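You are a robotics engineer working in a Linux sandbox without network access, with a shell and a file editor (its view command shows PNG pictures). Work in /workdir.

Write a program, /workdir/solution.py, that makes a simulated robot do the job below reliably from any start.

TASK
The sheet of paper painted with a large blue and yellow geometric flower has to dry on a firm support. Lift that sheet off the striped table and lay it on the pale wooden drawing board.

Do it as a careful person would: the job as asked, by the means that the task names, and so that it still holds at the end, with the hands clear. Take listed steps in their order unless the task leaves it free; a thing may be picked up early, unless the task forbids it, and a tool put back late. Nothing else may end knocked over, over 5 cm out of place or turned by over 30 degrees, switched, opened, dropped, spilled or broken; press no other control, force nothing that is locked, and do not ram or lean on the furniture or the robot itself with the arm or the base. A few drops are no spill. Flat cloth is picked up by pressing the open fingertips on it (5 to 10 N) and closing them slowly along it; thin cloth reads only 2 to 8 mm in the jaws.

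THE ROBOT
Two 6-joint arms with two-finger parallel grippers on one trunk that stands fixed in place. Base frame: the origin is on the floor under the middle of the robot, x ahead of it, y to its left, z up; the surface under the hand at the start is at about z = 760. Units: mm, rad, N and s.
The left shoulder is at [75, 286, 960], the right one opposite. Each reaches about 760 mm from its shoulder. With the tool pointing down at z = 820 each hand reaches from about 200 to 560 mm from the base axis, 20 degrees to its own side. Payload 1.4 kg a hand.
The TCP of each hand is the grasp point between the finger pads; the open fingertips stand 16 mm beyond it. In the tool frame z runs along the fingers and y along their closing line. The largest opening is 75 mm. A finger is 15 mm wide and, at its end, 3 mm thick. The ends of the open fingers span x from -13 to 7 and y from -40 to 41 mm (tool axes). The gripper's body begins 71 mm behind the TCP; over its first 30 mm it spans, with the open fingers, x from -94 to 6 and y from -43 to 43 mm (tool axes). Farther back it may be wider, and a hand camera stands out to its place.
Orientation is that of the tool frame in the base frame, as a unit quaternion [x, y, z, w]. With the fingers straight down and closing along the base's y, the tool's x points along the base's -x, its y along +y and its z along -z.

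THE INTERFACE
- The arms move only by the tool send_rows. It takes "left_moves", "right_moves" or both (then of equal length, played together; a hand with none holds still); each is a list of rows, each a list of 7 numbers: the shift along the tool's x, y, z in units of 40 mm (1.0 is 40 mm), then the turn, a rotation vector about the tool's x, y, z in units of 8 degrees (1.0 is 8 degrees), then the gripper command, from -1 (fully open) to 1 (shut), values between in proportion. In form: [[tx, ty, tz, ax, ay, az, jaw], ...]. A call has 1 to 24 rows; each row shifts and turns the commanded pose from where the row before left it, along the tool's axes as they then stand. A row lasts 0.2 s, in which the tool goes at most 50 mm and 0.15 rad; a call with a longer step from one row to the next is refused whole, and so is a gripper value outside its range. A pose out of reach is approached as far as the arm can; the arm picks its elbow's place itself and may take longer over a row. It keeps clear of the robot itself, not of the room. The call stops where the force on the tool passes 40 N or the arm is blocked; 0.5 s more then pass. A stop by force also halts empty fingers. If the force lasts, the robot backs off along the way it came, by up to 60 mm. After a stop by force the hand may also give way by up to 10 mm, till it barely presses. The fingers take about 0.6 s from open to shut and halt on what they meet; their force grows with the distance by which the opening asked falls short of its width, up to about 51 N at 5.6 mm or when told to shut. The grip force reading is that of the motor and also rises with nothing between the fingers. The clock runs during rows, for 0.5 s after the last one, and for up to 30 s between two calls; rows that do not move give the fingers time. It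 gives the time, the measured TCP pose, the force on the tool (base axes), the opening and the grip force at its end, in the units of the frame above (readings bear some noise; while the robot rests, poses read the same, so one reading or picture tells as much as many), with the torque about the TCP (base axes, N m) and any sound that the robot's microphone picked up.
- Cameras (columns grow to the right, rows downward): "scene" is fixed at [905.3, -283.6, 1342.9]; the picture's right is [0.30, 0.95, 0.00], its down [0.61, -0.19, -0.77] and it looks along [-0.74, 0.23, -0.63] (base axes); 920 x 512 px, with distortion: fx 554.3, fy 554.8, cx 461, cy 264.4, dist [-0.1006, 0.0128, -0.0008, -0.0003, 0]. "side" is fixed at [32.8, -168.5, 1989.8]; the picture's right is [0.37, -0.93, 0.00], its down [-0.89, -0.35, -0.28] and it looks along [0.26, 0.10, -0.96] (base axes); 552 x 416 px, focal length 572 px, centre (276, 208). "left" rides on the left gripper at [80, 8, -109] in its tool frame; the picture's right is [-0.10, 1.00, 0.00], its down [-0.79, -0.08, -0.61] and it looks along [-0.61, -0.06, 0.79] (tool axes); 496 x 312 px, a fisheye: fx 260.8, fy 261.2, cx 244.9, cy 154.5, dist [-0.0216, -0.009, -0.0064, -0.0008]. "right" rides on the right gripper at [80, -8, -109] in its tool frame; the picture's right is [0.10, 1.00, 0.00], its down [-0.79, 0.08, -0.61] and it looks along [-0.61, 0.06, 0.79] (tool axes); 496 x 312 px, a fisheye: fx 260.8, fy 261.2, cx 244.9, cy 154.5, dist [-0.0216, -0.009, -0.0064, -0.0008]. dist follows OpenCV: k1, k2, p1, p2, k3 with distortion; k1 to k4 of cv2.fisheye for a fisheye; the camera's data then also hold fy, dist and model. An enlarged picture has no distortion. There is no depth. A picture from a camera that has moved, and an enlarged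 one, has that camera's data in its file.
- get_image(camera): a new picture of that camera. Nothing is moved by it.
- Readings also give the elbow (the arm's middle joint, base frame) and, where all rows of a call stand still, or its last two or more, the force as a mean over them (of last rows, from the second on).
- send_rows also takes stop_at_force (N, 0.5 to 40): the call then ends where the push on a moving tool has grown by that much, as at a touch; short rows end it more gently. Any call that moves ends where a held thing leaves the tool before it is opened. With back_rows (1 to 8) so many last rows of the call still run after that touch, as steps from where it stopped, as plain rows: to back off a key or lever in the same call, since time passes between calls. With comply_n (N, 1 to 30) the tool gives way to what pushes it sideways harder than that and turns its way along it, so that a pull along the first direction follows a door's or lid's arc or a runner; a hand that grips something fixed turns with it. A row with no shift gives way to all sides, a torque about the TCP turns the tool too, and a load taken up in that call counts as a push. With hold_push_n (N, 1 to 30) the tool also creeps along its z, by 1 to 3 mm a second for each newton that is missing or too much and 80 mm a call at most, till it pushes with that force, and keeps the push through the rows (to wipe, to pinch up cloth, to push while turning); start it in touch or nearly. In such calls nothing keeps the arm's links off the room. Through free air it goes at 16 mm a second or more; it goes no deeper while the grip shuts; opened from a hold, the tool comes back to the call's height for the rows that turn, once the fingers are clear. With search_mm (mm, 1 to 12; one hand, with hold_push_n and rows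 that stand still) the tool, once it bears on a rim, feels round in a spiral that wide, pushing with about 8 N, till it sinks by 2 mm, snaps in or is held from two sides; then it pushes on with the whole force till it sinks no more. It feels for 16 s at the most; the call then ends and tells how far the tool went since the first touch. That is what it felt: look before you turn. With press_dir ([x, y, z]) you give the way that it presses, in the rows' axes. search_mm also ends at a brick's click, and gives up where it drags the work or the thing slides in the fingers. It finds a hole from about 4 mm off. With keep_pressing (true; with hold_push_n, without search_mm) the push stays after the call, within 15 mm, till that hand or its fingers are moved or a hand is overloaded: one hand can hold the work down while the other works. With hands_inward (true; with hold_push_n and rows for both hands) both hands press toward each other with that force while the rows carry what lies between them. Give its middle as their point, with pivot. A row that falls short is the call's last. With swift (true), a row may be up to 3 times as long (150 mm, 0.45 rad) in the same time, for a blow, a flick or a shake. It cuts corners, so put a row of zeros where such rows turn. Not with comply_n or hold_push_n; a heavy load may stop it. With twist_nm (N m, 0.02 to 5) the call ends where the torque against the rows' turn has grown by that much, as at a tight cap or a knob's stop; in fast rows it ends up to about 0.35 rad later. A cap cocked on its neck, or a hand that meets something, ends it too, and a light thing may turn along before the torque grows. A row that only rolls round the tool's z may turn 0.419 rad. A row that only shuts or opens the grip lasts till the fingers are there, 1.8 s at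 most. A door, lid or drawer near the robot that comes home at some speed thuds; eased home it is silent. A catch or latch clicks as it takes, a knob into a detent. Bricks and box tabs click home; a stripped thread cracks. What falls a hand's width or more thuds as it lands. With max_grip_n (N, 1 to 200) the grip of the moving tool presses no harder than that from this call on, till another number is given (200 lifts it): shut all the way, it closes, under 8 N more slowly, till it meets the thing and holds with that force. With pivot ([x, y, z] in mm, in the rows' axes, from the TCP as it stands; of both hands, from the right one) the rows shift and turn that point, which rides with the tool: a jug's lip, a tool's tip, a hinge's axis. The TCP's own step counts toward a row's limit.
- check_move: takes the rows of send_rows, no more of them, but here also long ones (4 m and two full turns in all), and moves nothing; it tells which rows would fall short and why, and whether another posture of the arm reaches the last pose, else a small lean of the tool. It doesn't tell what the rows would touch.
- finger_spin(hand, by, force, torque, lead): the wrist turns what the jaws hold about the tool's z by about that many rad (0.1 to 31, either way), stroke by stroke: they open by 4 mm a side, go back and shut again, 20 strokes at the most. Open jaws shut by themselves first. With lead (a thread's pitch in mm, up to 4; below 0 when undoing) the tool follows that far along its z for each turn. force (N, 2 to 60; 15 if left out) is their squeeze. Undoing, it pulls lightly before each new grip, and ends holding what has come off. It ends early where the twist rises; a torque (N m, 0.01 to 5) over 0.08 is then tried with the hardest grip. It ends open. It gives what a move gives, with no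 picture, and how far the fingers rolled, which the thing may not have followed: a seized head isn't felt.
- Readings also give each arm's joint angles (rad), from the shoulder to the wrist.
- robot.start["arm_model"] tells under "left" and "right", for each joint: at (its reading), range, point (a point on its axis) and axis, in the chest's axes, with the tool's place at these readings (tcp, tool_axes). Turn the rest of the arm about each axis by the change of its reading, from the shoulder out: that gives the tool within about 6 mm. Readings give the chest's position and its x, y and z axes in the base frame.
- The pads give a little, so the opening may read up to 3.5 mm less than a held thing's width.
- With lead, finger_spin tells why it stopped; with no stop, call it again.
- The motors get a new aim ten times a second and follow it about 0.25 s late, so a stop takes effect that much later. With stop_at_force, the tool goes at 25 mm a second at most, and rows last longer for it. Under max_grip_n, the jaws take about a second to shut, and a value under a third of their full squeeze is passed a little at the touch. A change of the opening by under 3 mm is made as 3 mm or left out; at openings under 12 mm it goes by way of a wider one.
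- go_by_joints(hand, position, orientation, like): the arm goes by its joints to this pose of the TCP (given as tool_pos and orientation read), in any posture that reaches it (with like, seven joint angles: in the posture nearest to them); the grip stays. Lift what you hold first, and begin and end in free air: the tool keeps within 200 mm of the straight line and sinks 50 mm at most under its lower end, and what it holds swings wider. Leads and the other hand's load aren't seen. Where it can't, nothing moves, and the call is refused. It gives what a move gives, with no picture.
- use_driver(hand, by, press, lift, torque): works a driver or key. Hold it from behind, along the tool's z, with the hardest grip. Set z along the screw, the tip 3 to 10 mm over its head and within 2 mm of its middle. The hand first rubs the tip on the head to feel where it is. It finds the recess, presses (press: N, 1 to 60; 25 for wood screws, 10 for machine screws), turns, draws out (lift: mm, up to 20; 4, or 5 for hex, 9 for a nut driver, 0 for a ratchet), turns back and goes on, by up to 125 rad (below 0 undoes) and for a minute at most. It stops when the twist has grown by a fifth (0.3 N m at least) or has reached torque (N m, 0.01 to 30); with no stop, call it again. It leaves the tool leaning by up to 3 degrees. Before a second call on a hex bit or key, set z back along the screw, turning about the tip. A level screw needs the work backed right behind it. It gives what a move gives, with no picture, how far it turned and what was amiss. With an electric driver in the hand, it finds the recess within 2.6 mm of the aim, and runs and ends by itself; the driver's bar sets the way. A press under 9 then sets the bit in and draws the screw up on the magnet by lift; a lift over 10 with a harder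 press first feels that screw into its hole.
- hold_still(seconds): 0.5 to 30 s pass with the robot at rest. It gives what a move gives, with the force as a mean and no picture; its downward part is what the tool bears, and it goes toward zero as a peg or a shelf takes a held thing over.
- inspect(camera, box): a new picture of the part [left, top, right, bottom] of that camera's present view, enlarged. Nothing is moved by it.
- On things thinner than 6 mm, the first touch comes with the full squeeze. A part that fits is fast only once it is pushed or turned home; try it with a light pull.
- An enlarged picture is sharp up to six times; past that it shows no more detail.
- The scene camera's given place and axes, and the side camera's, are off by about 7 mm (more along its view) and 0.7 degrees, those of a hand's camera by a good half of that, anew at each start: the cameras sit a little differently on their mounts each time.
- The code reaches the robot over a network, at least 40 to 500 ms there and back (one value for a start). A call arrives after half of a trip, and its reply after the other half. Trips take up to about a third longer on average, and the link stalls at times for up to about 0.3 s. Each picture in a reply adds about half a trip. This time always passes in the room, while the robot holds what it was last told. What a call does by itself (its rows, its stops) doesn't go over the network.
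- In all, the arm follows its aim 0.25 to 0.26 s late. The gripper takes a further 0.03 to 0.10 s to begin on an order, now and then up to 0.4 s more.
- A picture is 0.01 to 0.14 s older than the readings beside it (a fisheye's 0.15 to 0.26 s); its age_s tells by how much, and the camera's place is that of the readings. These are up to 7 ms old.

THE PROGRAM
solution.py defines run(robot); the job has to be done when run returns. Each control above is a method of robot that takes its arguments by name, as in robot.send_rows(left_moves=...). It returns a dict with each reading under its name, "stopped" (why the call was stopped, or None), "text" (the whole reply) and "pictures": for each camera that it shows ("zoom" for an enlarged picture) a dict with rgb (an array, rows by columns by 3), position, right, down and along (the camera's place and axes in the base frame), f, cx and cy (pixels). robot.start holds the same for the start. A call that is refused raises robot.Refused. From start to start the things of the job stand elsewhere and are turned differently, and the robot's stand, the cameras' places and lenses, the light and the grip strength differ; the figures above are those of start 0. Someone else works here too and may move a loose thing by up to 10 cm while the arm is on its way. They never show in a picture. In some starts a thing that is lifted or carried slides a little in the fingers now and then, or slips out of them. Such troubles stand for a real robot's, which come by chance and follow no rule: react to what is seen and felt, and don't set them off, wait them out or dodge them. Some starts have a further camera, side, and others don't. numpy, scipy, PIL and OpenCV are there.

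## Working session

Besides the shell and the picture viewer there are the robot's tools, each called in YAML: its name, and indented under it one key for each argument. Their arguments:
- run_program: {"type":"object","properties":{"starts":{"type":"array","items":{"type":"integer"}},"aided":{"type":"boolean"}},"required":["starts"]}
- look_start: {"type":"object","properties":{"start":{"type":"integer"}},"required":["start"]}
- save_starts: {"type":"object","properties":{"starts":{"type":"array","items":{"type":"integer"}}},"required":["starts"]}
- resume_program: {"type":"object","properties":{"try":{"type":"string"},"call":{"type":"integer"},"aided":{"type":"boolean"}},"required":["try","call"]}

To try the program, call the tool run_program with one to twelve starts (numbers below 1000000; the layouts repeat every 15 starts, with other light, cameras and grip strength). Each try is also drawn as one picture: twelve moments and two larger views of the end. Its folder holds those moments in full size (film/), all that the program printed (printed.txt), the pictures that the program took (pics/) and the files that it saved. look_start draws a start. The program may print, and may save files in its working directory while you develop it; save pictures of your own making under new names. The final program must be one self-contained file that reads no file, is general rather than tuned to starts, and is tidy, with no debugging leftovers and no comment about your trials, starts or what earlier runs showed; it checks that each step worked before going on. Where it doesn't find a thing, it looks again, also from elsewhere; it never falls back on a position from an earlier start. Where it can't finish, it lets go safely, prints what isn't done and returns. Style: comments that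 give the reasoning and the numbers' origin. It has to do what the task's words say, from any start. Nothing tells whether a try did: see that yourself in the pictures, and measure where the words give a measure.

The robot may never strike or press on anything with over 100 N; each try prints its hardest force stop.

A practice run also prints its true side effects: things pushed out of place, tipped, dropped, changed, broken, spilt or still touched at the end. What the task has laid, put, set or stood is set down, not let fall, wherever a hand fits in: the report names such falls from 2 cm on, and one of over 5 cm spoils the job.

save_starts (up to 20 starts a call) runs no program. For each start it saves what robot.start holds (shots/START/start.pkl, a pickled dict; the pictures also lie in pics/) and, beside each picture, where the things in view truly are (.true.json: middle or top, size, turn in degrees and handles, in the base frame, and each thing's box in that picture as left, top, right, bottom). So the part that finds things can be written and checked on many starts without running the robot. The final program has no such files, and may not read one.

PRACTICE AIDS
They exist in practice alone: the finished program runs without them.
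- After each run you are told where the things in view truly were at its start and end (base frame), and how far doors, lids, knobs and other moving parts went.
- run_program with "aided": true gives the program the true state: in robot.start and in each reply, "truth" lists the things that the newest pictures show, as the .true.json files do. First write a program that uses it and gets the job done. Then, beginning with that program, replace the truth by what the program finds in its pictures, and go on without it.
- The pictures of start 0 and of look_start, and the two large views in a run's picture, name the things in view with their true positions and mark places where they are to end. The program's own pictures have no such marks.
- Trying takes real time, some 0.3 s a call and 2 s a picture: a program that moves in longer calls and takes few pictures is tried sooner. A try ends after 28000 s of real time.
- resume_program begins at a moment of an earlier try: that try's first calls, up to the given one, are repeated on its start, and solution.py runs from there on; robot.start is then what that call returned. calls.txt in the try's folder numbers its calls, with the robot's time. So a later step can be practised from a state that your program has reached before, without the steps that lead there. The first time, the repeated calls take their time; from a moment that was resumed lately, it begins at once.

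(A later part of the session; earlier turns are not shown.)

run_program:
  starts: [810,811,812,813,814,815,816,817]

```text
start 810: the program ran to its end; ended at 89 s after 60 calls; force stops 0; side effects: none; picture: runs/040_start810/film.png
truly, at the start (base frame, mm): flower painting middle [593.0, -120.0, 761.0], its own corners [[514.0, -38.0, 762.0], [525.0, -207.0, 763.0], [670.0, -200.0, 762.0], [664.0, -35.0, 762.0]], 0% lying open; drawing board middle [267.0, -72.0, 763.0], turned 88.0 degrees; paper towel middle [520.0, -295.0, 760.0], its own corners [[467.0, -214.0, 761.0], [440.0, -351.0, 760.0], [573.0, -377.0, 760.0], [599.0, -239.0, 761.0]], 0% lying open; mixing flap middle [540.0, -365.0, 772.0], turned to 180.0 degrees (shut 0.0, open 180.0); bronze pan middle [611.0, -275.0, 767.0], turned -90.0 degrees; copper pan middle [611.0, -291.0, 767.0], turned -90.0 degrees; deep gold pan middle [611.0, -307.0, 767.0], turned -90.0 degrees; pearl pink pan middle [611.0, -323.0, 767.0], turned -90.0 degrees; pale gold pan middle [611.0, -339.0, 767.0], turned -90.0 degrees; olive pan middle [633.0, -275.0, 767.0], turned -90.0 degrees; sap green pan middle [633.0, -291.0, 767.0], turned -90.0 degrees; bright gold pan middle [611.0, -355.0, 767.0], turned -90.0 degrees; forest green pan middle [633.0, -307.0, 767.0], turned -90.0 degrees; silver pan middle [610.0, -371.0, 767.0], turned -90.0 degrees; indigo pan middle [633.0, -323.0, 767.0], turned -90.0 degrees; viridian pan middle [633.0, -339.0, 767.0], turned -90.0 degrees
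truly, at the end (base frame, mm): flower painting middle [258.0, -63.0, 767.0], its own corners [[161.0, -124.0, 768.0], [329.0, -148.0, 769.0], [352.0, -5.0, 768.0], [189.0, 24.0, 768.0]], 0% lying open; drawing board middle [267.0, -72.0, 763.0], turned 88.0 degrees; paper towel middle [520.0, -295.0, 760.0], its own corners [[467.0, -214.0, 761.0], [440.0, -351.0, 760.0], [573.0, -377.0, 760.0], [599.0, -239.0, 761.0]], 0% lying open; blank sheet middle [525.0, 440.0, 760.0], its own corners [[445.0, 517.0, 761.0], [456.0, 352.0, 761.0], [606.0, 363.0, 761.0], [594.0, 527.0, 761.0]], 0% lying open; mixing flap middle [540.0, -365.0, 772.0], turned to 180.0 degrees (shut 0.0, open 180.0); bronze pan middle [611.0, -275.0, 767.0], turned -90.0 degrees; copper pan middle [611.0, -291.0, 767.0], turned -90.0 degrees; deep gold pan middle [611.0, -307.0, 767.0], turned -90.0 degrees; pearl pink pan middle [611.0, -323.0, 767.0], turned -90.0 degrees; pale gold pan middle [611.0, -339.0, 767.0], turned -90.0 degrees; olive pan middle [633.0, -275.0, 767.0], turned -90.0 degrees; bright gold pan middle [611.0, -355.0, 767.0], turned -90.0 degrees; sap green pan middle [633.0, -291.0, 767.0], turned -90.0 degrees; forest green pan middle [633.0, -307.0, 767.0], turned -90.0 degrees; silver pan middle [610.0, -371.0, 767.0], turned -90.0 degrees; indigo pan middle [633.0, -323.0, 767.0], turned -90.0 degrees
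truly, parts that move: mixing flap turns from 0 (shut) to 180 (open) degrees: 180 at the start, 180 to 180 on the way, 180 at the end
The painting lies on the drawing board.

start 811: the program ran to its end; ended at 83 s after 60 calls; force stops 0; side effects: none; picture: runs/040_start811/film.png
truly, at the start (base frame, mm): flower painting middle [593.0, -70.0, 761.0], its own corners [[514.0, 12.0, 762.0], [525.0, -157.0, 763.0], [670.0, -150.0, 762.0], [664.0, 15.0, 762.0]], 0% lying open; drawing board middle [282.0, 79.0, 763.0], turned -104.0 degrees; paper towel middle [520.0, -245.0, 760.0], its own corners [[467.0, -164.0, 761.0], [440.0, -301.0, 760.0], [573.0, -327.0, 760.0], [599.0, -189.0, 761.0]], 0% lying open; mixing flap middle [540.0, -315.0, 772.0], turned to 180.0 degrees (shut 0.0, open 180.0); kneaded eraser middle [714.0, 108.0, 766.0]; blank sheet middle [525.0, 490.0, 760.0], its own corners [[445.0, 567.0, 761.0], [456.0, 402.0, 761.0], [606.0, 413.0, 761.0], [594.0, 577.0, 761.0]], 0% lying open; bronze pan middle [611.0, -225.0, 767.0], turned -90.0 degrees; copper pan middle [611.0, -241.0, 767.0], turned -90.0 degrees; deep gold pan middle [611.0, -257.0, 767.0], turned -90.0 degrees; round brush middle [750.0, 244.0, 764.0], turned -2.0 degrees; pearl pink pan middle [611.0, -273.0, 767.0], turned -90.0 degrees; olive pan middle [633.0, -225.0, 767.0], turned -90.0 degrees; pale gold pan middle [611.0, -289.0, 767.0], turned -90.0 degrees; sap green pan middle [633.0, -241.0, 767.0], turned -90.0 degrees; mop brush middle [750.0, 287.0, 766.0], turned 3.0 degrees; bright gold pan middle [611.0, -305.0, 767.0], turned -90.0 degrees
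truly, at the end (base frame, mm): flower painting middle [271.0, 74.0, 767.0], its own corners [[175.0, 13.0, 768.0], [342.0, -9.0, 769.0], [364.0, 134.0, 768.0], [201.0, 161.0, 768.0]], 0% lying open; drawing board middle [282.0, 79.0, 763.0], turned -104.0 degrees; paper towel middle [520.0, -245.0, 760.0], its own corners [[467.0, -164.0, 761.0], [440.0, -301.0, 760.0], [573.0, -327.0, 760.0], [599.0, -189.0, 761.0]], 0% lying open; mixing flap middle [540.0, -315.0, 772.0], turned to 180.0 degrees (shut 0.0, open 180.0); blank sheet middle [525.0, 490.0, 760.0], its own corners [[445.0, 567.0, 761.0], [456.0, 402.0, 761.0], [606.0, 413.0, 761.0], [594.0, 577.0, 761.0]], 0% lying open; bronze pan middle [611.0, -225.0, 767.0], turned -90.0 degrees; copper pan middle [611.0, -241.0, 767.0], turned -90.0 degrees; deep gold pan middle [611.0, -257.0, 767.0], turned -90.0 degrees; pearl pink pan middle [611.0, -273.0, 767.0], turned -90.0 degrees; pale gold pan middle [611.0, -289.0, 767.0], turned -90.0 degrees; bright gold pan middle [611.0, -305.0, 767.0], turned -90.0 degrees; silver pan middle [610.0, -321.0, 767.0], turned -90.0 degrees; olive pan middle [633.0, -225.0, 767.0], turned -90.0 degrees; pearl blue pan middle [610.0, -337.0, 767.0], turned -90.0 degrees; sap green pan middle [633.0, -241.0, 767.0], turned -90.0 degrees; forest green pan middle [633.0, -257.0, 767.0], turned -90.0 degrees
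truly, parts that move: mixing flap turns from 0 (shut) to 180 (open) degrees: 180 at the start, 180 to 180 on the way, 180 at the end
The painting lies on the drawing board.

start 812: the program ran to its end; ended at 67 s after 56 calls; force stops 0; side effects: none; picture: runs/040_start812/film.png
truly, at the start (base frame, mm): flower painting middle [593.0, -70.0, 761.0], its own corners [[514.0, 12.0, 762.0], [525.0, -157.0, 763.0], [670.0, -150.0, 762.0], [664.0, 15.0, 762.0]], 0% lying open; drawing board middle [272.0, 78.0, 763.0], turned 99.0 degrees; paper towel middle [520.0, -245.0, 760.0], its own corners [[467.0, -164.0, 761.0], [440.0, -301.0, 760.0], [573.0, -327.0, 760.0], [599.0, -189.0, 761.0]], 0% lying open; mixing flap middle [540.0, -315.0, 772.0], turned to 180.0 degrees (shut 0.0, open 180.0); bronze pan middle [611.0, -225.0, 767.0], turned -90.0 degrees
truly, at the end (base frame, mm): flower painting middle [277.0, 71.0, 767.0], its own corners [[177.0, 18.0, 768.0], [342.0, -18.0, 769.0], [376.0, 123.0, 768.0], [215.0, 163.0, 768.0]], 0% lying open; drawing board middle [272.0, 78.0, 763.0], turned 99.0 degrees; paper towel middle [520.0, -245.0, 760.0], its own corners [[467.0, -164.0, 761.0], [440.0, -301.0, 760.0], [573.0, -327.0, 760.0], [599.0, -189.0, 761.0]], 0% lying open; mixing flap middle [540.0, -315.0, 772.0], turned to 180.0 degrees (shut 0.0, open 180.0); blank sheet middle [525.0, 490.0, 760.0], its own corners [[445.0, 567.0, 761.0], [456.0, 402.0, 761.0], [606.0, 413.0, 761.0], [594.0, 577.0, 761.0]], 0% lying open; bronze pan middle [611.0, -225.0, 767.0], turned -90.0 degrees; copper pan middle [611.0, -241.0, 767.0], turned -90.0 degrees; deep gold pan middle [611.0, -257.0, 767.0], turned -90.0 degrees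; pearl pink pan middle [611.0, -273.0, 767.0], turned -90.0 degrees; pale gold pan middle [611.0, -289.0, 767.0], turned -90.0 degrees; bright gold pan middle [611.0, -305.0, 767.0], turned -90.0 degrees; silver pan middle [610.0, -321.0, 767.0], turned -90.0 degrees; pearl blue pan middle [610.0, -337.0, 767.0], turned -90.0 degrees; olive pan middle [633.0, -225.0, 767.0], turned -90.0 degrees; sap green pan middle [633.0, -241.0, 767.0], turned -90.0 degrees; forest green pan middle [633.0, -257.0, 767.0], turned -90.0 degrees
truly, parts that move: mixing flap turns from 0 (shut) to 180 (open) degrees: 180 at the start, 180 to 180 on the way, 180 at the end
The painting lies on the drawing board.

start 813: the program ran to its end; ended at 78 s after 54 calls; force stops 0; side effects: none; picture: runs/040_start813/film.png
truly, at the start (base frame, mm): flower painting middle [643.0, -70.0, 761.0], its own corners [[564.0, 12.0, 762.0], [575.0, -157.0, 763.0], [720.0, -150.0, 762.0], [714.0, 15.0, 762.0]], 0% lying open; drawing board middle [369.0, 77.0, 763.0], turned -106.0 degrees; paper towel middle [570.0, -245.0, 760.0], its own corners [[517.0, -164.0, 761.0], [490.0, -301.0, 760.0], [623.0, -327.0, 760.0], [649.0, -189.0, 761.0]], 0% lying open; brush drawer middle [396.0, 290.0, 648.0], slid to 0.0 (shut 0.0, open 300.0); mixing flap middle [590.0, -315.0, 772.0], turned to 180.0 degrees (shut 0.0, open 180.0); bronze pan middle [661.0, -225.0, 767.0], turned -90.0 degrees; copper pan middle [661.0, -241.0, 767.0], turned -90.0 degrees; deep gold pan middle [661.0, -257.0, 767.0], turned -90.0 degrees; pearl pink pan middle [661.0, -273.0, 767.0], turned -90.0 degrees; pale gold pan middle [661.0, -289.0, 767.0], turned -90.0 degrees
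truly, at the end (base frame, mm): flower painting middle [359.0, 84.0, 767.0], its own corners [[255.0, 39.0, 768.0], [416.0, -10.0, 769.0], [461.0, 128.0, 768.0], [305.0, 181.0, 768.0]], 0% lying open; drawing board middle [369.0, 77.0, 763.0], turned -106.0 degrees; paper towel middle [570.0, -245.0, 760.0], its own corners [[517.0, -164.0, 761.0], [490.0, -301.0, 760.0], [623.0, -327.0, 760.0], [649.0, -189.0, 761.0]], 0% lying open; brush drawer middle [396.0, 290.0, 648.0], slid to 0.0 (shut 0.0, open 300.0); mixing flap middle [590.0, -315.0, 772.0], turned to 180.0 degrees (shut 0.0, open 180.0); blank sheet middle [575.0, 490.0, 760.0], its own corners [[495.0, 567.0, 761.0], [506.0, 402.0, 761.0], [656.0, 413.0, 761.0], [644.0, 577.0, 761.0]], 0% lying open; bronze pan middle [661.0, -225.0, 767.0], turned -90.0 degrees; copper pan middle [661.0, -241.0, 767.0], turned -90.0 degrees; deep gold pan middle [661.0, -257.0, 767.0], turned -90.0 degrees; pearl pink pan middle [661.0, -273.0, 767.0], turned -90.0 degrees; pale gold pan middle [661.0, -289.0, 767.0], turned -90.0 degrees; bright gold pan middle [661.0, -305.0, 767.0], turned -90.0 degrees; silver pan middle [660.0, -321.0, 767.0], turned -90.0 degrees; pearl blue pan middle [660.0, -337.0, 767.0], turned -90.0 degrees; olive pan middle [683.0, -225.0, 767.0], turned -90.0 degrees; sap green pan middle [683.0, -241.0, 767.0], turned -90.0 degrees
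truly, parts that move: brush drawer slides from 0 (shut) to 300 (open) mm: 0 at the start, 0 to 0 on the way, 0 at the end; mixing flap turns from 0 (shut) to 180 (open) degrees: 180 at the start, 180 to 180 on the way, 180 at the end
The painting lies on the drawing board.

start 814: the program ran to its end; ended at 70 s after 54 calls; force stops 0; side effects: none; picture: runs/040_start814/film.png
truly, at the start (base frame, mm): flower painting middle [643.0, -70.0, 761.0], its own corners [[564.0, 12.0, 762.0], [575.0, -156.0, 763.0], [720.0, -150.0, 762.0], [714.0, 15.0, 762.0]], 0% lying open; drawing board middle [375.0, 212.0, 763.0], turned 90.0 degrees; blank sheet middle [575.0, 490.0, 760.0], its own corners [[494.0, 567.0, 761.0], [506.0, 402.0, 761.0], [656.0, 413.0, 761.0], [644.0, 578.0, 761.0]], 0% lying open; paper towel middle [570.0, -245.0, 760.0], its own corners [[517.0, -164.0, 761.0], [490.0, -301.0, 760.0], [623.0, -327.0, 760.0], [649.0, -189.0, 761.0]], 0% lying open
truly, at the end (base frame, mm): flower painting middle [384.0, 203.0, 767.0], its own corners [[285.0, 147.0, 768.0], [451.0, 116.0, 769.0], [480.0, 258.0, 768.0], [319.0, 293.0, 768.0]], 0% lying open; drawing board middle [375.0, 212.0, 763.0], turned 90.0 degrees; paper towel middle [570.0, -245.0, 760.0], its own corners [[517.0, -164.0, 761.0], [490.0, -301.0, 760.0], [623.0, -327.0, 760.0], [649.0, -189.0, 761.0]], 0% lying open; mixing flap middle [590.0, -315.0, 772.0], turned to 180.0 degrees (shut 0.0, open 180.0); blank sheet middle [575.0, 490.0, 760.0], its own corners [[494.0, 567.0, 761.0], [506.0, 402.0, 761.0], [656.0, 413.0, 761.0], [644.0, 578.0, 761.0]], 0% lying open; bronze pan middle [661.0, -225.0, 767.0], turned -90.0 degrees; copper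 pan middle [661.0, -241.0, 767.0], turned -90.0 degrees; deep gold pan middle [661.0, -257.0, 767.0], turned -90.0 degrees; pearl pink pan middle [661.0, -273.0, 767.0], turned -90.0 degrees; pale gold pan middle [661.0, -289.0, 767.0], turned -90.0 degrees; bright gold pan middle [661.0, -305.0, 767.0], turned -90.0 degrees; silver pan middle [661.0, -321.0, 767.0], turned -90.0 degrees; pearl blue pan middle [660.0, -337.0, 767.0], turned -90.0 degrees; pearl green pan middle [660.0, -353.0, 767.0], turned -90.0 degrees; olive pan middle [683.0, -225.0, 767.0], turned -90.0 degrees; sap green pan middle [683.0, -241.0, 767.0], turned -90.0 degrees
truly, parts that move: mixing flap turns from 0 (shut) to 180 (open) degrees: 180 at the start, 180 to 180 on the way, 180 at the end
The painting lies on the drawing board.

start 815: the program ran to its end; ended at 66 s after 62 calls; force stops 0; side effects: none; picture: runs/040_start815/film.png
truly, at the start (base frame, mm): flower painting middle [593.0, -70.0, 761.0], its own corners [[514.0, 12.0, 762.0], [525.0, -157.0, 763.0], [670.0, -150.0, 762.0], [664.0, 15.0, 762.0]], 0% lying open; drawing board middle [419.0, 163.0, 763.0], turned 1.0 degrees; paper towel middle [520.0, -245.0, 760.0], its own corners [[467.0, -164.0, 761.0], [440.0, -301.0, 760.0], [573.0, -327.0, 760.0], [599.0, -189.0, 761.0]], 0% lying open; mixing flap middle [540.0, -315.0, 772.0], turned to 180.0 degrees (shut 0.0, open 180.0); bronze pan middle [611.0, -225.0, 767.0], turned -90.0 degrees; copper pan middle [611.0, -241.0, 767.0], turned -90.0 degrees; deep gold pan middle [611.0, -257.0, 767.0], turned -90.0 degrees; pearl pink pan middle [611.0, -273.0, 767.0], turned -90.0 degrees; olive pan middle [633.0, -225.0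, 767.0], turned -90.0 degrees; sap green pan middle [633.0, -241.0, 767.0], turned -90.0 degrees; pale gold pan middle [611.0, -289.0, 767.0], turned -90.0 degrees; forest green pan middle [633.0, -257.0, 767.0], turned -90.0 degrees; bright gold pan middle [611.0, -305.0, 767.0], turned -90.0 degrees; indigo pan middle [633.0, -273.0, 767.0], turned -90.0 degrees; silver pan middle [610.0, -321.0, 767.0], turned -90.0 degrees; viridian pan middle [633.0, -289.0, 767.0], turned -90.0 degrees
truly, at the end (base frame, mm): flower painting middle [415.0, 172.0, 767.0], its own corners [[309.0, 130.0, 768.0], [470.0, 77.0, 769.0], [518.0, 213.0, 768.0], [363.0, 270.0, 768.0]], 0% lying open; drawing board middle [419.0, 163.0, 763.0], turned 1.0 degrees; paper towel middle [520.0, -245.0, 760.0], its own corners [[467.0, -164.0, 761.0], [440.0, -301.0, 760.0], [573.0, -327.0, 760.0], [599.0, -189.0, 761.0]], 0% lying open; mixing flap middle [540.0, -315.0, 772.0], turned to 180.0 degrees (shut 0.0, open 180.0); blank sheet middle [525.0, 490.0, 760.0], its own corners [[445.0, 567.0, 761.0], [456.0, 402.0, 761.0], [606.0, 413.0, 761.0], [594.0, 577.0, 761.0]], 0% lying open; bronze pan middle [611.0, -225.0, 767.0], turned -90.0 degrees; copper pan middle [611.0, -241.0, 767.0], turned -90.0 degrees; deep gold pan middle [611.0, -257.0, 767.0], turned -90.0 degrees; pearl pink pan middle [611.0, -273.0, 767.0], turned -90.0 degrees; pale gold pan middle [611.0, -289.0, 767.0], turned -90.0 degrees; bright gold pan middle [611.0, -305.0, 767.0], turned -90.0 degrees; silver pan middle [610.0, -321.0, 767.0], turned -90.0 degrees; pearl blue pan middle [610.0, -337.0, 767.0], turned -90.0 degrees; olive pan middle [633.0, -225.0, 767.0], turned -90.0 degrees; sap green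 pan middle [633.0, -241.0, 767.0], turned -90.0 degrees; forest green pan middle [633.0, -257.0, 767.0], turned -90.0 degrees
truly, parts that move: mixing flap turns from 0 (shut) to 180 (open) degrees: 180 at the start, 180 to 180 on the way, 180 at the end
The painting lies on the drawing board.

start 816: the program ran to its end; ended at 65 s after 56 calls; force stops 0; side effects: none; picture: runs/040_start816/film.png
truly, at the start (base frame, mm): flower painting middle [593.0, -70.0, 761.0], its own corners [[514.0, 12.0, 762.0], [525.0, -156.0, 763.0], [670.0, -150.0, 762.0], [664.0, 15.0, 762.0]], 0% lying open; drawing board middle [338.0, 184.0, 763.0], turned 4.0 degrees; paper towel middle [520.0, -245.0, 760.0], its own corners [[467.0, -164.0, 761.0], [440.0, -301.0, 760.0], [573.0, -327.0, 760.0], [599.0, -189.0, 761.0]], 0% lying open; mixing flap middle [540.0, -315.0, 772.0], turned to 180.0 degrees (shut 0.0, open 180.0); bronze pan middle [611.0, -225.0, 767.0], turned -90.0 degrees; copper pan middle [611.0, -241.0, 767.0], turned -90.0 degrees; deep gold pan middle [611.0, -257.0, 767.0], turned -90.0 degrees; olive pan middle [633.0, -225.0, 767.0], turned -90.0 degrees; pearl pink pan middle [611.0, -273.0, 767.0], turned -90.0 degrees; sap green pan middle [633.0, -241.0, 767.0], turned -90.0 degrees; pale gold pan middle [611.0, -289.0, 767.0], turned -90.0 degrees; forest green pan middle [633.0, -257.0, 767.0], turned -90.0 degrees; bright gold pan middle [611.0, -305.0, 767.0], turned -90.0 degrees; indigo pan middle [633.0, -273.0, 767.0], turned -90.0 degrees; silver pan middle [611.0, -321.0, 767.0], turned -90.0 degrees; black pan middle [662.0, -225.0, 767.0], turned -90.0 degrees
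truly, at the end (base frame, mm): flower painting middle [339.0, 187.0, 767.0], its own corners [[246.0, 122.0, 768.0], [414.0, 107.0, 769.0], [430.0, 251.0, 768.0], [266.0, 271.0, 768.0]], 0% lying open; drawing board middle [338.0, 184.0, 763.0], turned 4.0 degrees; paper towel middle [520.0, -245.0, 760.0], its own corners [[467.0, -164.0, 761.0], [440.0, -301.0, 760.0], [573.0, -327.0, 760.0], [599.0, -189.0, 761.0]], 0% lying open; mixing flap middle [540.0, -315.0, 772.0], turned to 180.0 degrees (shut 0.0, open 180.0); blank sheet middle [525.0, 490.0, 760.0], its own corners [[444.0, 567.0, 761.0], [456.0, 402.0, 761.0], [606.0, 413.0, 761.0], [594.0, 578.0, 761.0]], 0% lying open; bronze pan middle [611.0, -225.0, 767.0], turned -90.0 degrees; copper pan middle [611.0, -241.0, 767.0], turned -90.0 degrees; deep gold pan middle [611.0, -257.0, 767.0], turned -90.0 degrees; pearl pink pan middle [611.0, -273.0, 767.0], turned -90.0 degrees; pale gold pan middle [611.0, -289.0, 767.0], turned -90.0 degrees; bright gold pan middle [611.0, -305.0, 767.0], turned -90.0 degrees; silver pan middle [611.0, -321.0, 767.0], turned -90.0 degrees; pearl blue pan middle [610.0, -337.0, 767.0], turned -90.0 degrees; olive pan middle [633.0, -225.0, 767.0], turned -90.0 degrees; sap green pan middle [633.0, -241.0, 767.0], turned -90.0 degrees; forest green pan middle [633.0, -257.0, 767.0], turned -90.0 degrees
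truly, parts that move: mixing flap turns from 0 (shut) to 180 (open) degrees: 180 at the start, 180 to 180 on the way, 180 at the end
The painting lies on the drawing board.

start 817: the program ran to its end; ended at 93 s after 58 calls; force stops 0; side effects: none; picture: runs/040_start817/film.png
truly, at the start (base frame, mm): flower painting middle [543.0, -70.0, 761.0], its own corners [[464.0, 12.0, 762.0], [475.0, -156.0, 763.0], [620.0, -150.0, 762.0], [614.0, 15.0, 762.0]], 0% lying open; drawing board middle [306.0, 122.0, 763.0], turned 88.0 degrees; paper towel middle [470.0, -245.0, 760.0], its own corners [[417.0, -164.0, 761.0], [390.0, -301.0, 760.0], [523.0, -327.0, 760.0], [549.0, -189.0, 761.0]], 0% lying open; bronze pan middle [561.0, -225.0, 767.0], turned -90.0 degrees; mixing flap middle [490.0, -315.0, 772.0], turned to 180.0 degrees (shut 0.0, open 180.0); copper pan middle [561.0, -241.0, 767.0], turned -90.0 degrees; deep gold pan middle [561.0, -257.0, 767.0], turned -90.0 degrees; olive pan middle [583.0, -225.0, 767.0], turned -90.0 degrees; pearl pink pan middle [561.0, -273.0, 767.0], turned -90.0 degrees; sap green pan middle [583.0, -241.0, 767.0], turned -90.0 degrees; forest green pan middle [583.0, -257.0, 767.0], turned -90.0 degrees; pale gold pan middle [561.0, -289.0, 767.0], turned -90.0 degrees; indigo pan middle [583.0, -273.0, 767.0], turned -90.0 degrees; bright gold pan middle [561.0, -305.0, 767.0], turned -90.0 degrees; black pan middle [612.0, -225.0, 767.0], turned -90.0 degrees; viridian pan middle [583.0, -289.0, 767.0], turned -90.0 degrees
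truly, at the end (base frame, mm): flower painting middle [317.0, 116.0, 767.0], its own corners [[222.0, 54.0, 768.0], [390.0, 33.0, 769.0], [411.0, 176.0, 768.0], [247.0, 202.0, 768.0]], 0% lying open; drawing board middle [306.0, 122.0, 763.0], turned 88.0 degrees; paper towel middle [470.0, -245.0, 760.0], its own corners [[417.0, -164.0, 761.0], [390.0, -301.0, 760.0], [523.0, -327.0, 760.0], [549.0, -189.0, 761.0]], 0% lying open; mixing flap middle [490.0, -315.0, 772.0], turned to 180.0 degrees (shut 0.0, open 180.0); blank sheet middle [475.0, 490.0, 760.0], its own corners [[395.0, 567.0, 761.0], [406.0, 402.0, 761.0], [556.0, 413.0, 761.0], [544.0, 577.0, 761.0]], 0% lying open; bronze pan middle [561.0, -225.0, 767.0], turned -90.0 degrees; copper pan middle [561.0, -241.0, 767.0], turned -90.0 degrees; deep gold pan middle [561.0, -257.0, 767.0], turned -90.0 degrees; pearl pink pan middle [561.0, -273.0, 767.0], turned -90.0 degrees; pale gold pan middle [561.0, -289.0, 767.0], turned -90.0 degrees; bright gold pan middle [561.0, -305.0, 767.0], turned -90.0 degrees; silver pan middle [560.0, -321.0, 767.0], turned -90.0 degrees; olive pan middle [583.0, -225.0, 767.0], turned -90.0 degrees; sap green pan middle [583.0, -241.0, 767.0], turned -90.0 degrees; forest green pan middle [583.0, -257.0, 767.0], turned -90.0 degrees; pearl blue pan middle [560.0, -337.0, 767.0], turned -90.0 degrees
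truly, parts that move: mixing flap turns from 0 (shut) to 180 (open) degrees: 180 at the start, 180 to 180 on the way, 180 at the end
The painting lies on the drawing board.
```

```bash
cd /workdir; cmp solution.py dev/final_v35.py && echo same; wc -l solution.py; ls runs | tail -12
```

```text
same
941 solution.py
038_start704
039_start614
039_start641
039_start704
040_start810
040_start811
040_start812
040_start813
040_start814
040_start815
040_start816
040_start817
```

run_program:
  starts: [818,819,820,821,822,823,824]

```text
start 818: the program ran to its end; ended at 68 s after 52 calls; force stops 0; side effects: none; picture: runs/041_start818/film.png
truly, at the start (base frame, mm): flower painting middle [593.0, -70.0, 761.0], its own corners [[514.0, 12.0, 762.0], [525.0, -157.0, 763.0], [670.0, -150.0, 762.0], [664.0, 15.0, 762.0]], 0% lying open; drawing board middle [285.0, 182.0, 763.0], turned 86.0 degrees; paper towel middle [520.0, -245.0, 760.0], its own corners [[467.0, -164.0, 761.0], [440.0, -301.0, 760.0], [573.0, -327.0, 760.0], [599.0, -189.0, 761.0]], 0% lying open; mixing flap middle [540.0, -315.0, 772.0], turned to 180.0 degrees (shut 0.0, open 180.0); bronze pan middle [611.0, -225.0, 767.0], turned -90.0 degrees; copper pan middle [611.0, -241.0, 767.0], turned -90.0 degrees; deep gold pan middle [611.0, -257.0, 767.0], turned -90.0 degrees; olive pan middle [633.0, -225.0, 767.0], turned -90.0 degrees; pearl pink pan middle [611.0, -273.0, 767.0], turned -90.0 degrees; sap green pan middle [633.0, -241.0, 767.0], turned -90.0 degrees; pale gold pan middle [611.0, -289.0, 767.0], turned -90.0 degrees; forest green pan middle [633.0, -257.0, 767.0], turned -90.0 degrees; bright gold pan middle [611.0, -305.0, 767.0], turned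 -90.0 degrees; indigo pan middle [633.0, -273.0, 767.0], turned -90.0 degrees; silver pan middle [610.0, -321.0, 767.0], turned -90.0 degrees; black pan middle [662.0, -225.0, 767.0], turned -90.0 degrees
truly, at the end (base frame, mm): flower painting middle [284.0, 186.0, 767.0], its own corners [[191.0, 120.0, 768.0], [359.0, 106.0, 769.0], [374.0, 250.0, 768.0], [210.0, 269.0, 768.0]], 0% lying open; drawing board middle [285.0, 182.0, 763.0], turned 86.0 degrees; paper towel middle [520.0, -245.0, 760.0], its own corners [[467.0, -164.0, 761.0], [440.0, -301.0, 760.0], [573.0, -327.0, 760.0], [599.0, -189.0, 761.0]], 0% lying open; mixing flap middle [540.0, -315.0, 772.0], turned to 180.0 degrees (shut 0.0, open 180.0); blank sheet middle [525.0, 490.0, 760.0], its own corners [[445.0, 567.0, 761.0], [456.0, 402.0, 761.0], [606.0, 413.0, 761.0], [594.0, 577.0, 761.0]], 0% lying open; bronze pan middle [611.0, -225.0, 767.0], turned -90.0 degrees; copper pan middle [611.0, -241.0, 767.0], turned -90.0 degrees; deep gold pan middle [611.0, -257.0, 767.0], turned -90.0 degrees; pearl pink pan middle [611.0, -273.0, 767.0], turned -90.0 degrees; pale gold pan middle [611.0, -289.0, 767.0], turned -90.0 degrees; bright gold pan middle [611.0, -305.0, 767.0], turned -90.0 degrees; silver pan middle [610.0, -321.0, 767.0], turned -90.0 degrees; pearl blue pan middle [610.0, -337.0, 767.0], turned -90.0 degrees; olive pan middle [633.0, -225.0, 767.0], turned -90.0 degrees; sap green pan middle [633.0, -241.0, 767.0], turned -90.0 degrees; forest green pan middle [633.0, -257.0, 767.0], turned -90.0 degrees
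truly, parts that move: mixing flap turns from 0 (shut) to 180 (open) degrees: 180 at the start, 180 to 180 on the way, 180 at the end
The painting lies on the drawing board.

start 819: the program ran to its end; ended at 67 s after 54 calls; force stops 0; side effects: none; picture: runs/041_start819/film.png
truly, at the start (base frame, mm): flower painting middle [593.0, -70.0, 761.0], its own corners [[514.0, 12.0, 762.0], [525.0, -157.0, 763.0], [670.0, -150.0, 762.0], [664.0, 15.0, 762.0]], 0% lying open; drawing board middle [339.0, 161.0, 763.0], turned 99.0 degrees; paper towel middle [520.0, -245.0, 760.0], its own corners [[467.0, -164.0, 761.0], [440.0, -301.0, 760.0], [573.0, -327.0, 760.0], [599.0, -189.0, 761.0]], 0% lying open; mixing flap middle [540.0, -315.0, 772.0], turned to 180.0 degrees (shut 0.0, open 180.0); bronze pan middle [611.0, -225.0, 767.0], turned -90.0 degrees
truly, at the end (base frame, mm): flower painting middle [346.0, 152.0, 767.0], its own corners [[250.0, 91.0, 768.0], [418.0, 69.0, 769.0], [440.0, 212.0, 768.0], [277.0, 239.0, 768.0]], 0% lying open; drawing board middle [339.0, 161.0, 763.0], turned 99.0 degrees; paper towel middle [520.0, -245.0, 760.0], its own corners [[467.0, -164.0, 761.0], [440.0, -301.0, 760.0], [573.0, -327.0, 760.0], [599.0, -189.0, 761.0]], 0% lying open; mixing flap middle [540.0, -315.0, 772.0], turned to 180.0 degrees (shut 0.0, open 180.0); blank sheet middle [525.0, 490.0, 760.0], its own corners [[445.0, 567.0, 761.0], [456.0, 402.0, 761.0], [606.0, 413.0, 761.0], [594.0, 577.0, 761.0]], 0% lying open; bronze pan middle [611.0, -225.0, 767.0], turned -90.0 degrees; copper pan middle [611.0, -241.0, 767.0], turned -90.0 degrees; deep gold pan middle [611.0, -257.0, 767.0], turned -90.0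 degrees; pearl pink pan middle [611.0, -273.0, 767.0], turned -90.0 degrees; pale gold pan middle [611.0, -289.0, 767.0], turned -90.0 degrees; bright gold pan middle [611.0, -305.0, 767.0], turned -90.0 degrees; silver pan middle [610.0, -321.0, 767.0], turned -90.0 degrees; pearl blue pan middle [610.0, -337.0, 767.0], turned -90.0 degrees; olive pan middle [633.0, -225.0, 767.0], turned -90.0 degrees; sap green pan middle [633.0, -241.0, 767.0], turned -90.0 degrees; forest green pan middle [633.0, -257.0, 767.0], turned -90.0 degrees
truly, parts that move: mixing flap turns from 0 (shut) to 180 (open) degrees: 180 at the start, 180 to 180 on the way, 180 at the end
The painting lies on the drawing board.

start 820: the program ran to its end; ended at 64 s after 56 calls; force stops 0; side effects: none; picture: runs/041_start820/film.png
truly, at the start (base frame, mm): flower painting middle [593.0, -120.0, 761.0], its own corners [[514.0, -38.0, 762.0], [525.0, -207.0, 763.0], [670.0, -200.0, 762.0], [664.0, -35.0, 762.0]], 0% lying open; drawing board middle [338.0, 162.0, 763.0], turned -1.0 degrees; blank sheet middle [525.0, 440.0, 760.0], its own corners [[445.0, 517.0, 761.0], [456.0, 352.0, 761.0], [606.0, 363.0, 761.0], [594.0, 527.0, 761.0]], 0% lying open; kneaded eraser middle [714.0, 58.0, 766.0]; paper towel middle [520.0, -295.0, 760.0], its own corners [[467.0, -214.0, 761.0], [440.0, -351.0, 760.0], [573.0, -377.0, 760.0], [599.0, -239.0, 761.0]], 0% lying open; round brush middle [750.0, 194.0, 764.0], turned -2.0 degrees; sketching pencil middle [740.0, 303.0, 764.0], turned 4.0 degrees; mop brush middle [750.0, 237.0, 766.0], turned 3.0 degrees
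truly, at the end (base frame, mm): flower painting middle [335.0, 154.0, 767.0], its own corners [[235.0, 100.0, 768.0], [400.0, 65.0, 769.0], [433.0, 206.0, 768.0], [273.0, 246.0, 768.0]], 0% lying open; drawing board middle [338.0, 162.0, 763.0], turned -1.0 degrees; blank sheet middle [525.0, 440.0, 760.0], its own corners [[445.0, 517.0, 761.0], [456.0, 352.0, 761.0], [606.0, 363.0, 761.0], [594.0, 527.0, 761.0]], 0% lying open; paper towel middle [520.0, -295.0, 760.0], its own corners [[467.0, -214.0, 761.0], [440.0, -351.0, 760.0], [573.0, -377.0, 760.0], [599.0, -239.0, 761.0]], 0% lying open; mixing flap middle [540.0, -365.0, 772.0], turned to 180.0 degrees (shut 0.0, open 180.0); bronze pan middle [611.0, -275.0, 767.0], turned -90.0 degrees; copper pan middle [611.0, -291.0, 767.0], turned -90.0 degrees; deep gold pan middle [611.0, -307.0, 767.0], turned -90.0 degrees; pearl pink pan middle [611.0, -323.0, 767.0], turned -90.0 degrees; pale gold pan middle [611.0, -339.0, 767.0], turned -90.0 degrees; olive pan middle [633.0, -275.0, 767.0], turned -90.0 degrees; bright gold pan middle [611.0, -355.0, 767.0], turned -90.0 degrees; sap green pan middle [633.0, -291.0, 767.0], turned -90.0 degrees; forest green pan middle [633.0, -307.0, 767.0], turned -90.0 degrees; silver pan middle [610.0, -371.0, 767.0], turned -90.0 degrees; indigo pan middle [633.0, -323.0, 767.0], turned -90.0 degrees
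truly, parts that move: mixing flap turns from 0 (shut) to 180 (open) degrees: 180 at the start, 180 to 180 on the way, 180 at the end
The painting lies on the drawing board.

start 821: the program ran to its end; ended at 60 s after 56 calls; force stops 0; side effects: none; picture: runs/041_start821/film.png
truly, at the start (base frame, mm): flower painting middle [643.0, -70.0, 761.0], its own corners [[564.0, 12.0, 762.0], [575.0, -157.0, 763.0], [720.0, -150.0, 762.0], [714.0, 15.0, 762.0]], 0% lying open; drawing board middle [363.0, 99.0, 763.0], turned -67.0 degrees; paper towel middle [570.0, -245.0, 760.0], its own corners [[517.0, -164.0, 761.0], [490.0, -301.0, 760.0], [623.0, -327.0, 760.0], [649.0, -189.0, 761.0]], 0% lying open; mixing flap middle [590.0, -315.0, 772.0], turned to 180.0 degrees (shut 0.0, open 180.0); bronze pan middle [661.0, -225.0, 767.0], turned -90.0 degrees; copper pan middle [661.0, -241.0, 767.0], turned -90.0 degrees; deep gold pan middle [661.0, -257.0, 767.0], turned -90.0 degrees; pearl pink pan middle [661.0, -273.0, 767.0], turned -90.0 degrees; pale gold pan middle [661.0, -289.0, 767.0], turned -90.0 degrees; olive pan middle [683.0, -225.0, 767.0], turned -90.0 degrees; bright gold pan middle [661.0, -305.0, 767.0], turned -90.0 degrees; sap green pan middle [683.0, -241.0, 767.0], turned -90.0 degrees; forest green pan middle [683.0, -257.0, 767.0], turned -90.0 degrees; silver pan middle [660.0, -321.0, 767.0], turned -90.0 degrees; indigo pan middle [683.0, -273.0, 767.0], turned -90.0 degrees; pearl blue pan middle [660.0, -337.0, 767.0], turned -90.0 degrees
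truly, at the end (base frame, mm): flower painting middle [351.0, 109.0, 767.0], its own corners [[241.0, 139.0, 768.0], [338.0, 0.0, 769.0], [458.0, 80.0, 768.0], [368.0, 219.0, 768.0]], 0% lying open; drawing board middle [363.0, 99.0, 763.0], turned -67.0 degrees; paper towel middle [570.0, -245.0, 760.0], its own corners [[517.0, -164.0, 761.0], [490.0, -301.0, 760.0], [623.0, -327.0, 760.0], [649.0, -189.0, 761.0]], 0% lying open; mixing flap middle [590.0, -315.0, 772.0], turned to 180.0 degrees (shut 0.0, open 180.0); blank sheet middle [575.0, 490.0, 760.0], its own corners [[495.0, 567.0, 761.0], [506.0, 402.0, 761.0], [656.0, 413.0, 761.0], [644.0, 577.0, 761.0]], 0% lying open; bronze pan middle [661.0, -225.0, 767.0], turned -90.0 degrees; copper pan middle [661.0, -241.0, 767.0], turned -90.0 degrees; deep gold pan middle [661.0, -257.0, 767.0], turned -90.0 degrees; pearl pink pan middle [661.0, -273.0, 767.0], turned -90.0 degrees; pale gold pan middle [661.0, -289.0, 767.0], turned -90.0 degrees; bright gold pan middle [661.0, -305.0, 767.0], turned -90.0 degrees; silver pan middle [660.0, -321.0, 767.0], turned -90.0 degrees; pearl blue pan middle [660.0, -337.0, 767.0], turned -90.0 degrees; olive pan middle [683.0, -225.0, 767.0], turned -90.0 degrees; sap green pan middle [683.0, -241.0, 767.0], turned -90.0 degrees; forest green pan middle [683.0, -257.0, 767.0], turned -90.0 degrees
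truly, parts that move: mixing flap turns from 0 (shut) to 180 (open) degrees: 180 at the start, 180 to 180 on the way, 180 at the end
The painting lies on the drawing board.

start 822: the program ran to its end; ended at 66 s after 60 calls; force stops 0; side effects: none; picture: runs/041_start822/film.png
truly, at the start (base frame, mm): flower painting middle [643.0, -70.0, 761.0], its own corners [[564.0, 12.0, 762.0], [575.0, -157.0, 763.0], [720.0, -150.0, 762.0], [714.0, 15.0, 762.0]], 0% lying open; drawing board middle [353.0, 104.0, 763.0], turned 70.0 degrees; paper towel middle [570.0, -245.0, 760.0], its own corners [[517.0, -164.0, 761.0], [490.0, -301.0, 760.0], [623.0, -327.0, 760.0], [649.0, -189.0, 761.0]], 0% lying open; mixing flap middle [590.0, -315.0, 772.0], turned to 180.0 degrees (shut 0.0, open 180.0); kneaded eraser middle [764.0, 108.0, 766.0]; blank sheet middle [575.0, 490.0, 760.0], its own corners [[495.0, 567.0, 761.0], [506.0, 402.0, 761.0], [656.0, 413.0, 761.0], [644.0, 577.0, 761.0]], 0% lying open; bronze pan middle [661.0, -225.0, 767.0], turned -90.0 degrees; copper pan middle [661.0, -241.0, 767.0], turned -90.0 degrees
truly, at the end (base frame, mm): flower painting middle [350.0, 108.0, 767.0], its own corners [[245.0, 63.0, 768.0], [407.0, 14.0, 769.0], [452.0, 152.0, 768.0], [295.0, 205.0, 768.0]], 0% lying open; drawing board middle [353.0, 104.0, 763.0], turned 70.0 degrees; paper towel middle [570.0, -245.0, 760.0], its own corners [[517.0, -164.0, 761.0], [490.0, -301.0, 760.0], [623.0, -327.0, 760.0], [649.0, -189.0, 761.0]], 0% lying open; mixing flap middle [590.0, -315.0, 772.0], turned to 180.0 degrees (shut 0.0, open 180.0); blank sheet middle [575.0, 490.0, 760.0], its own corners [[495.0, 567.0, 761.0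], [506.0, 402.0, 761.0], [656.0, 413.0, 761.0], [644.0, 577.0, 761.0]], 0% lying open; bronze pan middle [661.0, -225.0, 767.0], turned -90.0 degrees; copper pan middle [661.0, -241.0, 767.0], turned -90.0 degrees; deep gold pan middle [661.0, -257.0, 767.0], turned -90.0 degrees; pearl pink pan middle [661.0, -273.0, 767.0], turned -90.0 degrees; pale gold pan middle [661.0, -289.0, 767.0], turned -90.0 degrees; bright gold pan middle [661.0, -305.0, 767.0], turned -90.0 degrees; silver pan middle [660.0, -321.0, 767.0], turned -90.0 degrees; pearl blue pan middle [660.0, -337.0, 767.0], turned -90.0 degrees; olive pan middle [683.0, -225.0, 767.0], turned -90.0 degrees; sap green pan middle [683.0, -241.0, 767.0], turned -90.0 degrees; pearl green pan middle [660.0, -353.0, 767.0], turned -90.0 degrees
truly, parts that move: mixing flap turns from 0 (shut) to 180 (open) degrees: 180 at the start, 180 to 180 on the way, 180 at the end
The painting lies on the drawing board.

start 823: the program ran to its end; ended at 85 s after 56 calls; force stops 0; side effects: none; picture: runs/041_start823/film.png
truly, at the start (base frame, mm): flower painting middle [543.0, -70.0, 761.0], its own corners [[464.0, 12.0, 762.0], [475.0, -156.0, 763.0], [620.0, -150.0, 762.0], [614.0, 15.0, 762.0]], 0% lying open; drawing board middle [291.0, 32.0, 763.0], turned 96.0 degrees; paper towel middle [470.0, -245.0, 760.0], its own corners [[417.0, -164.0, 761.0], [390.0, -301.0, 760.0], [523.0, -327.0, 760.0], [549.0, -189.0, 761.0]], 0% lying open; mixing flap middle [490.0, -315.0, 772.0], turned to 180.0 degrees (shut 0.0, open 180.0); bronze pan middle [561.0, -225.0, 767.0], turned -90.0 degrees; copper pan middle [561.0, -241.0, 767.0], turned -90.0 degrees; deep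 gold pan middle [561.0, -257.0, 767.0], turned -90.0 degrees; pearl pink pan middle [561.0, -273.0, 767.0], turned -90.0 degrees; olive pan middle [583.0, -225.0, 767.0], turned -90.0 degrees; sap green pan middle [583.0, -241.0, 767.0], turned -90.0 degrees; pale gold pan middle [561.0, -289.0, 767.0], turned -90.0 degrees; forest green pan middle [583.0, -257.0, 767.0], turned -90.0 degrees; bright gold pan middle [561.0, -305.0, 767.0], turned -90.0 degrees; indigo pan middle [583.0, -273.0, 767.0], turned -90.0 degrees; silver pan middle [560.0, -321.0, 767.0], turned -90.0 degrees; viridian pan middle [583.0, -289.0, 767.0], turned -90.0 degrees
truly, at the end (base frame, mm): flower painting middle [293.0, 36.0, 767.0], its own corners [[198.0, -28.0, 768.0], [366.0, -46.0, 769.0], [385.0, 98.0, 768.0], [221.0, 121.0, 768.0]], 0% lying open; drawing board middle [291.0, 32.0, 763.0], turned 96.0 degrees; paper towel middle [470.0, -245.0, 760.0], its own corners [[417.0, -164.0, 761.0], [390.0, -301.0, 760.0], [523.0, -327.0, 760.0], [549.0, -189.0, 761.0]], 0% lying open; mixing flap middle [490.0, -315.0, 772.0], turned to 180.0 degrees (shut 0.0, open 180.0); blank sheet middle [475.0, 490.0, 760.0], its own corners [[395.0, 567.0, 761.0], [406.0, 402.0, 761.0], [556.0, 413.0, 761.0], [544.0, 577.0, 761.0]], 0% lying open; bronze pan middle [561.0, -225.0, 767.0], turned -90.0 degrees; copper pan middle [561.0, -241.0, 767.0], turned -90.0 degrees; deep gold pan middle [561.0, -257.0, 767.0], turned -90.0 degrees; pearl pink pan middle [561.0, -273.0, 767.0], turned -90.0 degrees; pale gold pan middle [561.0, -289.0, 767.0], turned -90.0 degrees; bright gold pan middle [561.0, -305.0, 767.0], turned -90.0 degrees; silver pan middle [560.0, -321.0, 767.0], turned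 -90.0 degrees; olive pan middle [583.0, -225.0, 767.0], turned -90.0 degrees; sap green pan middle [583.0, -241.0, 767.0], turned -90.0 degrees; forest green pan middle [583.0, -257.0, 767.0], turned -90.0 degrees; pearl blue pan middle [560.0, -337.0, 767.0], turned -90.0 degrees
truly, parts that move: mixing flap turns from 0 (shut) to 180 (open) degrees: 180 at the start, 180 to 180 on the way, 180 at the end
The painting lies on the drawing board.

start 824: the program ran to its end; ended at 65 s after 60 calls; force stops 0; side effects: none; picture: runs/041_start824/film.png
truly, at the start (base frame, mm): flower painting middle [593.0, -20.0, 761.0], its own corners [[514.0, 62.0, 762.0], [525.0, -107.0, 763.0], [670.0, -100.0, 762.0], [664.0, 65.0, 762.0]], 0% lying open; drawing board middle [337.0, 221.0, 763.0], turned 84.0 degrees; paper towel middle [520.0, -195.0, 760.0], its own corners [[467.0, -114.0, 761.0], [440.0, -251.0, 760.0], [573.0, -277.0, 760.0], [599.0, -139.0, 761.0]], 0% lying open; blank sheet middle [525.0, 540.0, 760.0], its own corners [[445.0, 617.0, 761.0], [456.0, 452.0, 761.0], [606.0, 463.0, 761.0], [594.0, 627.0, 761.0]], 0% lying open; kneaded eraser middle [714.0, 158.0, 766.0]; mixing flap middle [540.0, -265.0, 772.0], turned to 180.0 degrees (shut 0.0, open 180.0); round brush middle [750.0, 294.0, 764.0], turned -2.0 degrees; mop brush middle [750.0, 337.0, 766.0], turned 3.0 degrees; sketching pencil middle [740.0, 403.0, 764.0], turned 4.0 degrees; bronze pan middle [611.0, -175.0, 767.0], turned -90.0 degrees; copper pan middle [611.0, -191.0, 767.0], turned -90.0 degrees; deep gold pan middle [611.0, -207.0, 767.0], turned -90.0 degrees; pearl pink pan middle [611.0, -223.0, 767.0], turned -90.0 degrees;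 olive pan middle [633.0, -175.0, 767.0], turned -90.0 degrees
truly, at the end (base frame, mm): flower painting middle [330.0, 214.0, 767.0], its own corners [[229.0, 162.0, 768.0], [394.0, 125.0, 769.0], [428.0, 266.0, 768.0], [268.0, 307.0, 768.0]], 0% lying open; drawing board middle [337.0, 221.0, 763.0], turned 84.0 degrees; paper towel middle [520.0, -195.0, 760.0], its own corners [[467.0, -114.0, 761.0], [440.0, -251.0, 760.0], [573.0, -277.0, 760.0], [599.0, -139.0, 761.0]], 0% lying open; mixing flap middle [540.0, -265.0, 772.0], turned to 180.0 degrees (shut 0.0, open 180.0); blank sheet middle [525.0, 540.0, 760.0], its own corners [[445.0, 617.0, 761.0], [456.0, 452.0, 761.0], [606.0, 463.0, 761.0], [594.0, 627.0, 761.0]], 0% lying open; pearl pink pan middle [611.0, -223.0, 767.0], turned -90.0 degrees; deep gold pan middle [611.0, -207.0, 767.0], turned -90.0 degrees; pale gold pan middle [611.0, -239.0, 767.0], turned -90.0 degrees; copper pan middle [611.0, -191.0, 767.0], turned -90.0 degrees; bright gold pan middle [611.0, -255.0, 767.0], turned -90.0 degrees; bronze pan middle [611.0, -175.0, 767.0], turned -90.0 degrees; silver pan middle [610.0, -271.0, 767.0], turned -90.0 degrees; pearl blue pan middle [610.0, -287.0, 767.0], turned -90.0 degrees; pearl green pan middle [610.0, -303.0, 767.0], turned -90.0 degrees; mixing dish middle [495.0, -460.0, 767.0], turned -87.0 degrees; forest green pan middle [633.0, -207.0, 767.0], turned -90.0 degrees
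truly, parts that move: mixing flap turns from 0 (shut) to 180 (open) degrees: 180 at the start, 180 to 180 on the way, 180 at the end
The painting lies on the drawing board.
```

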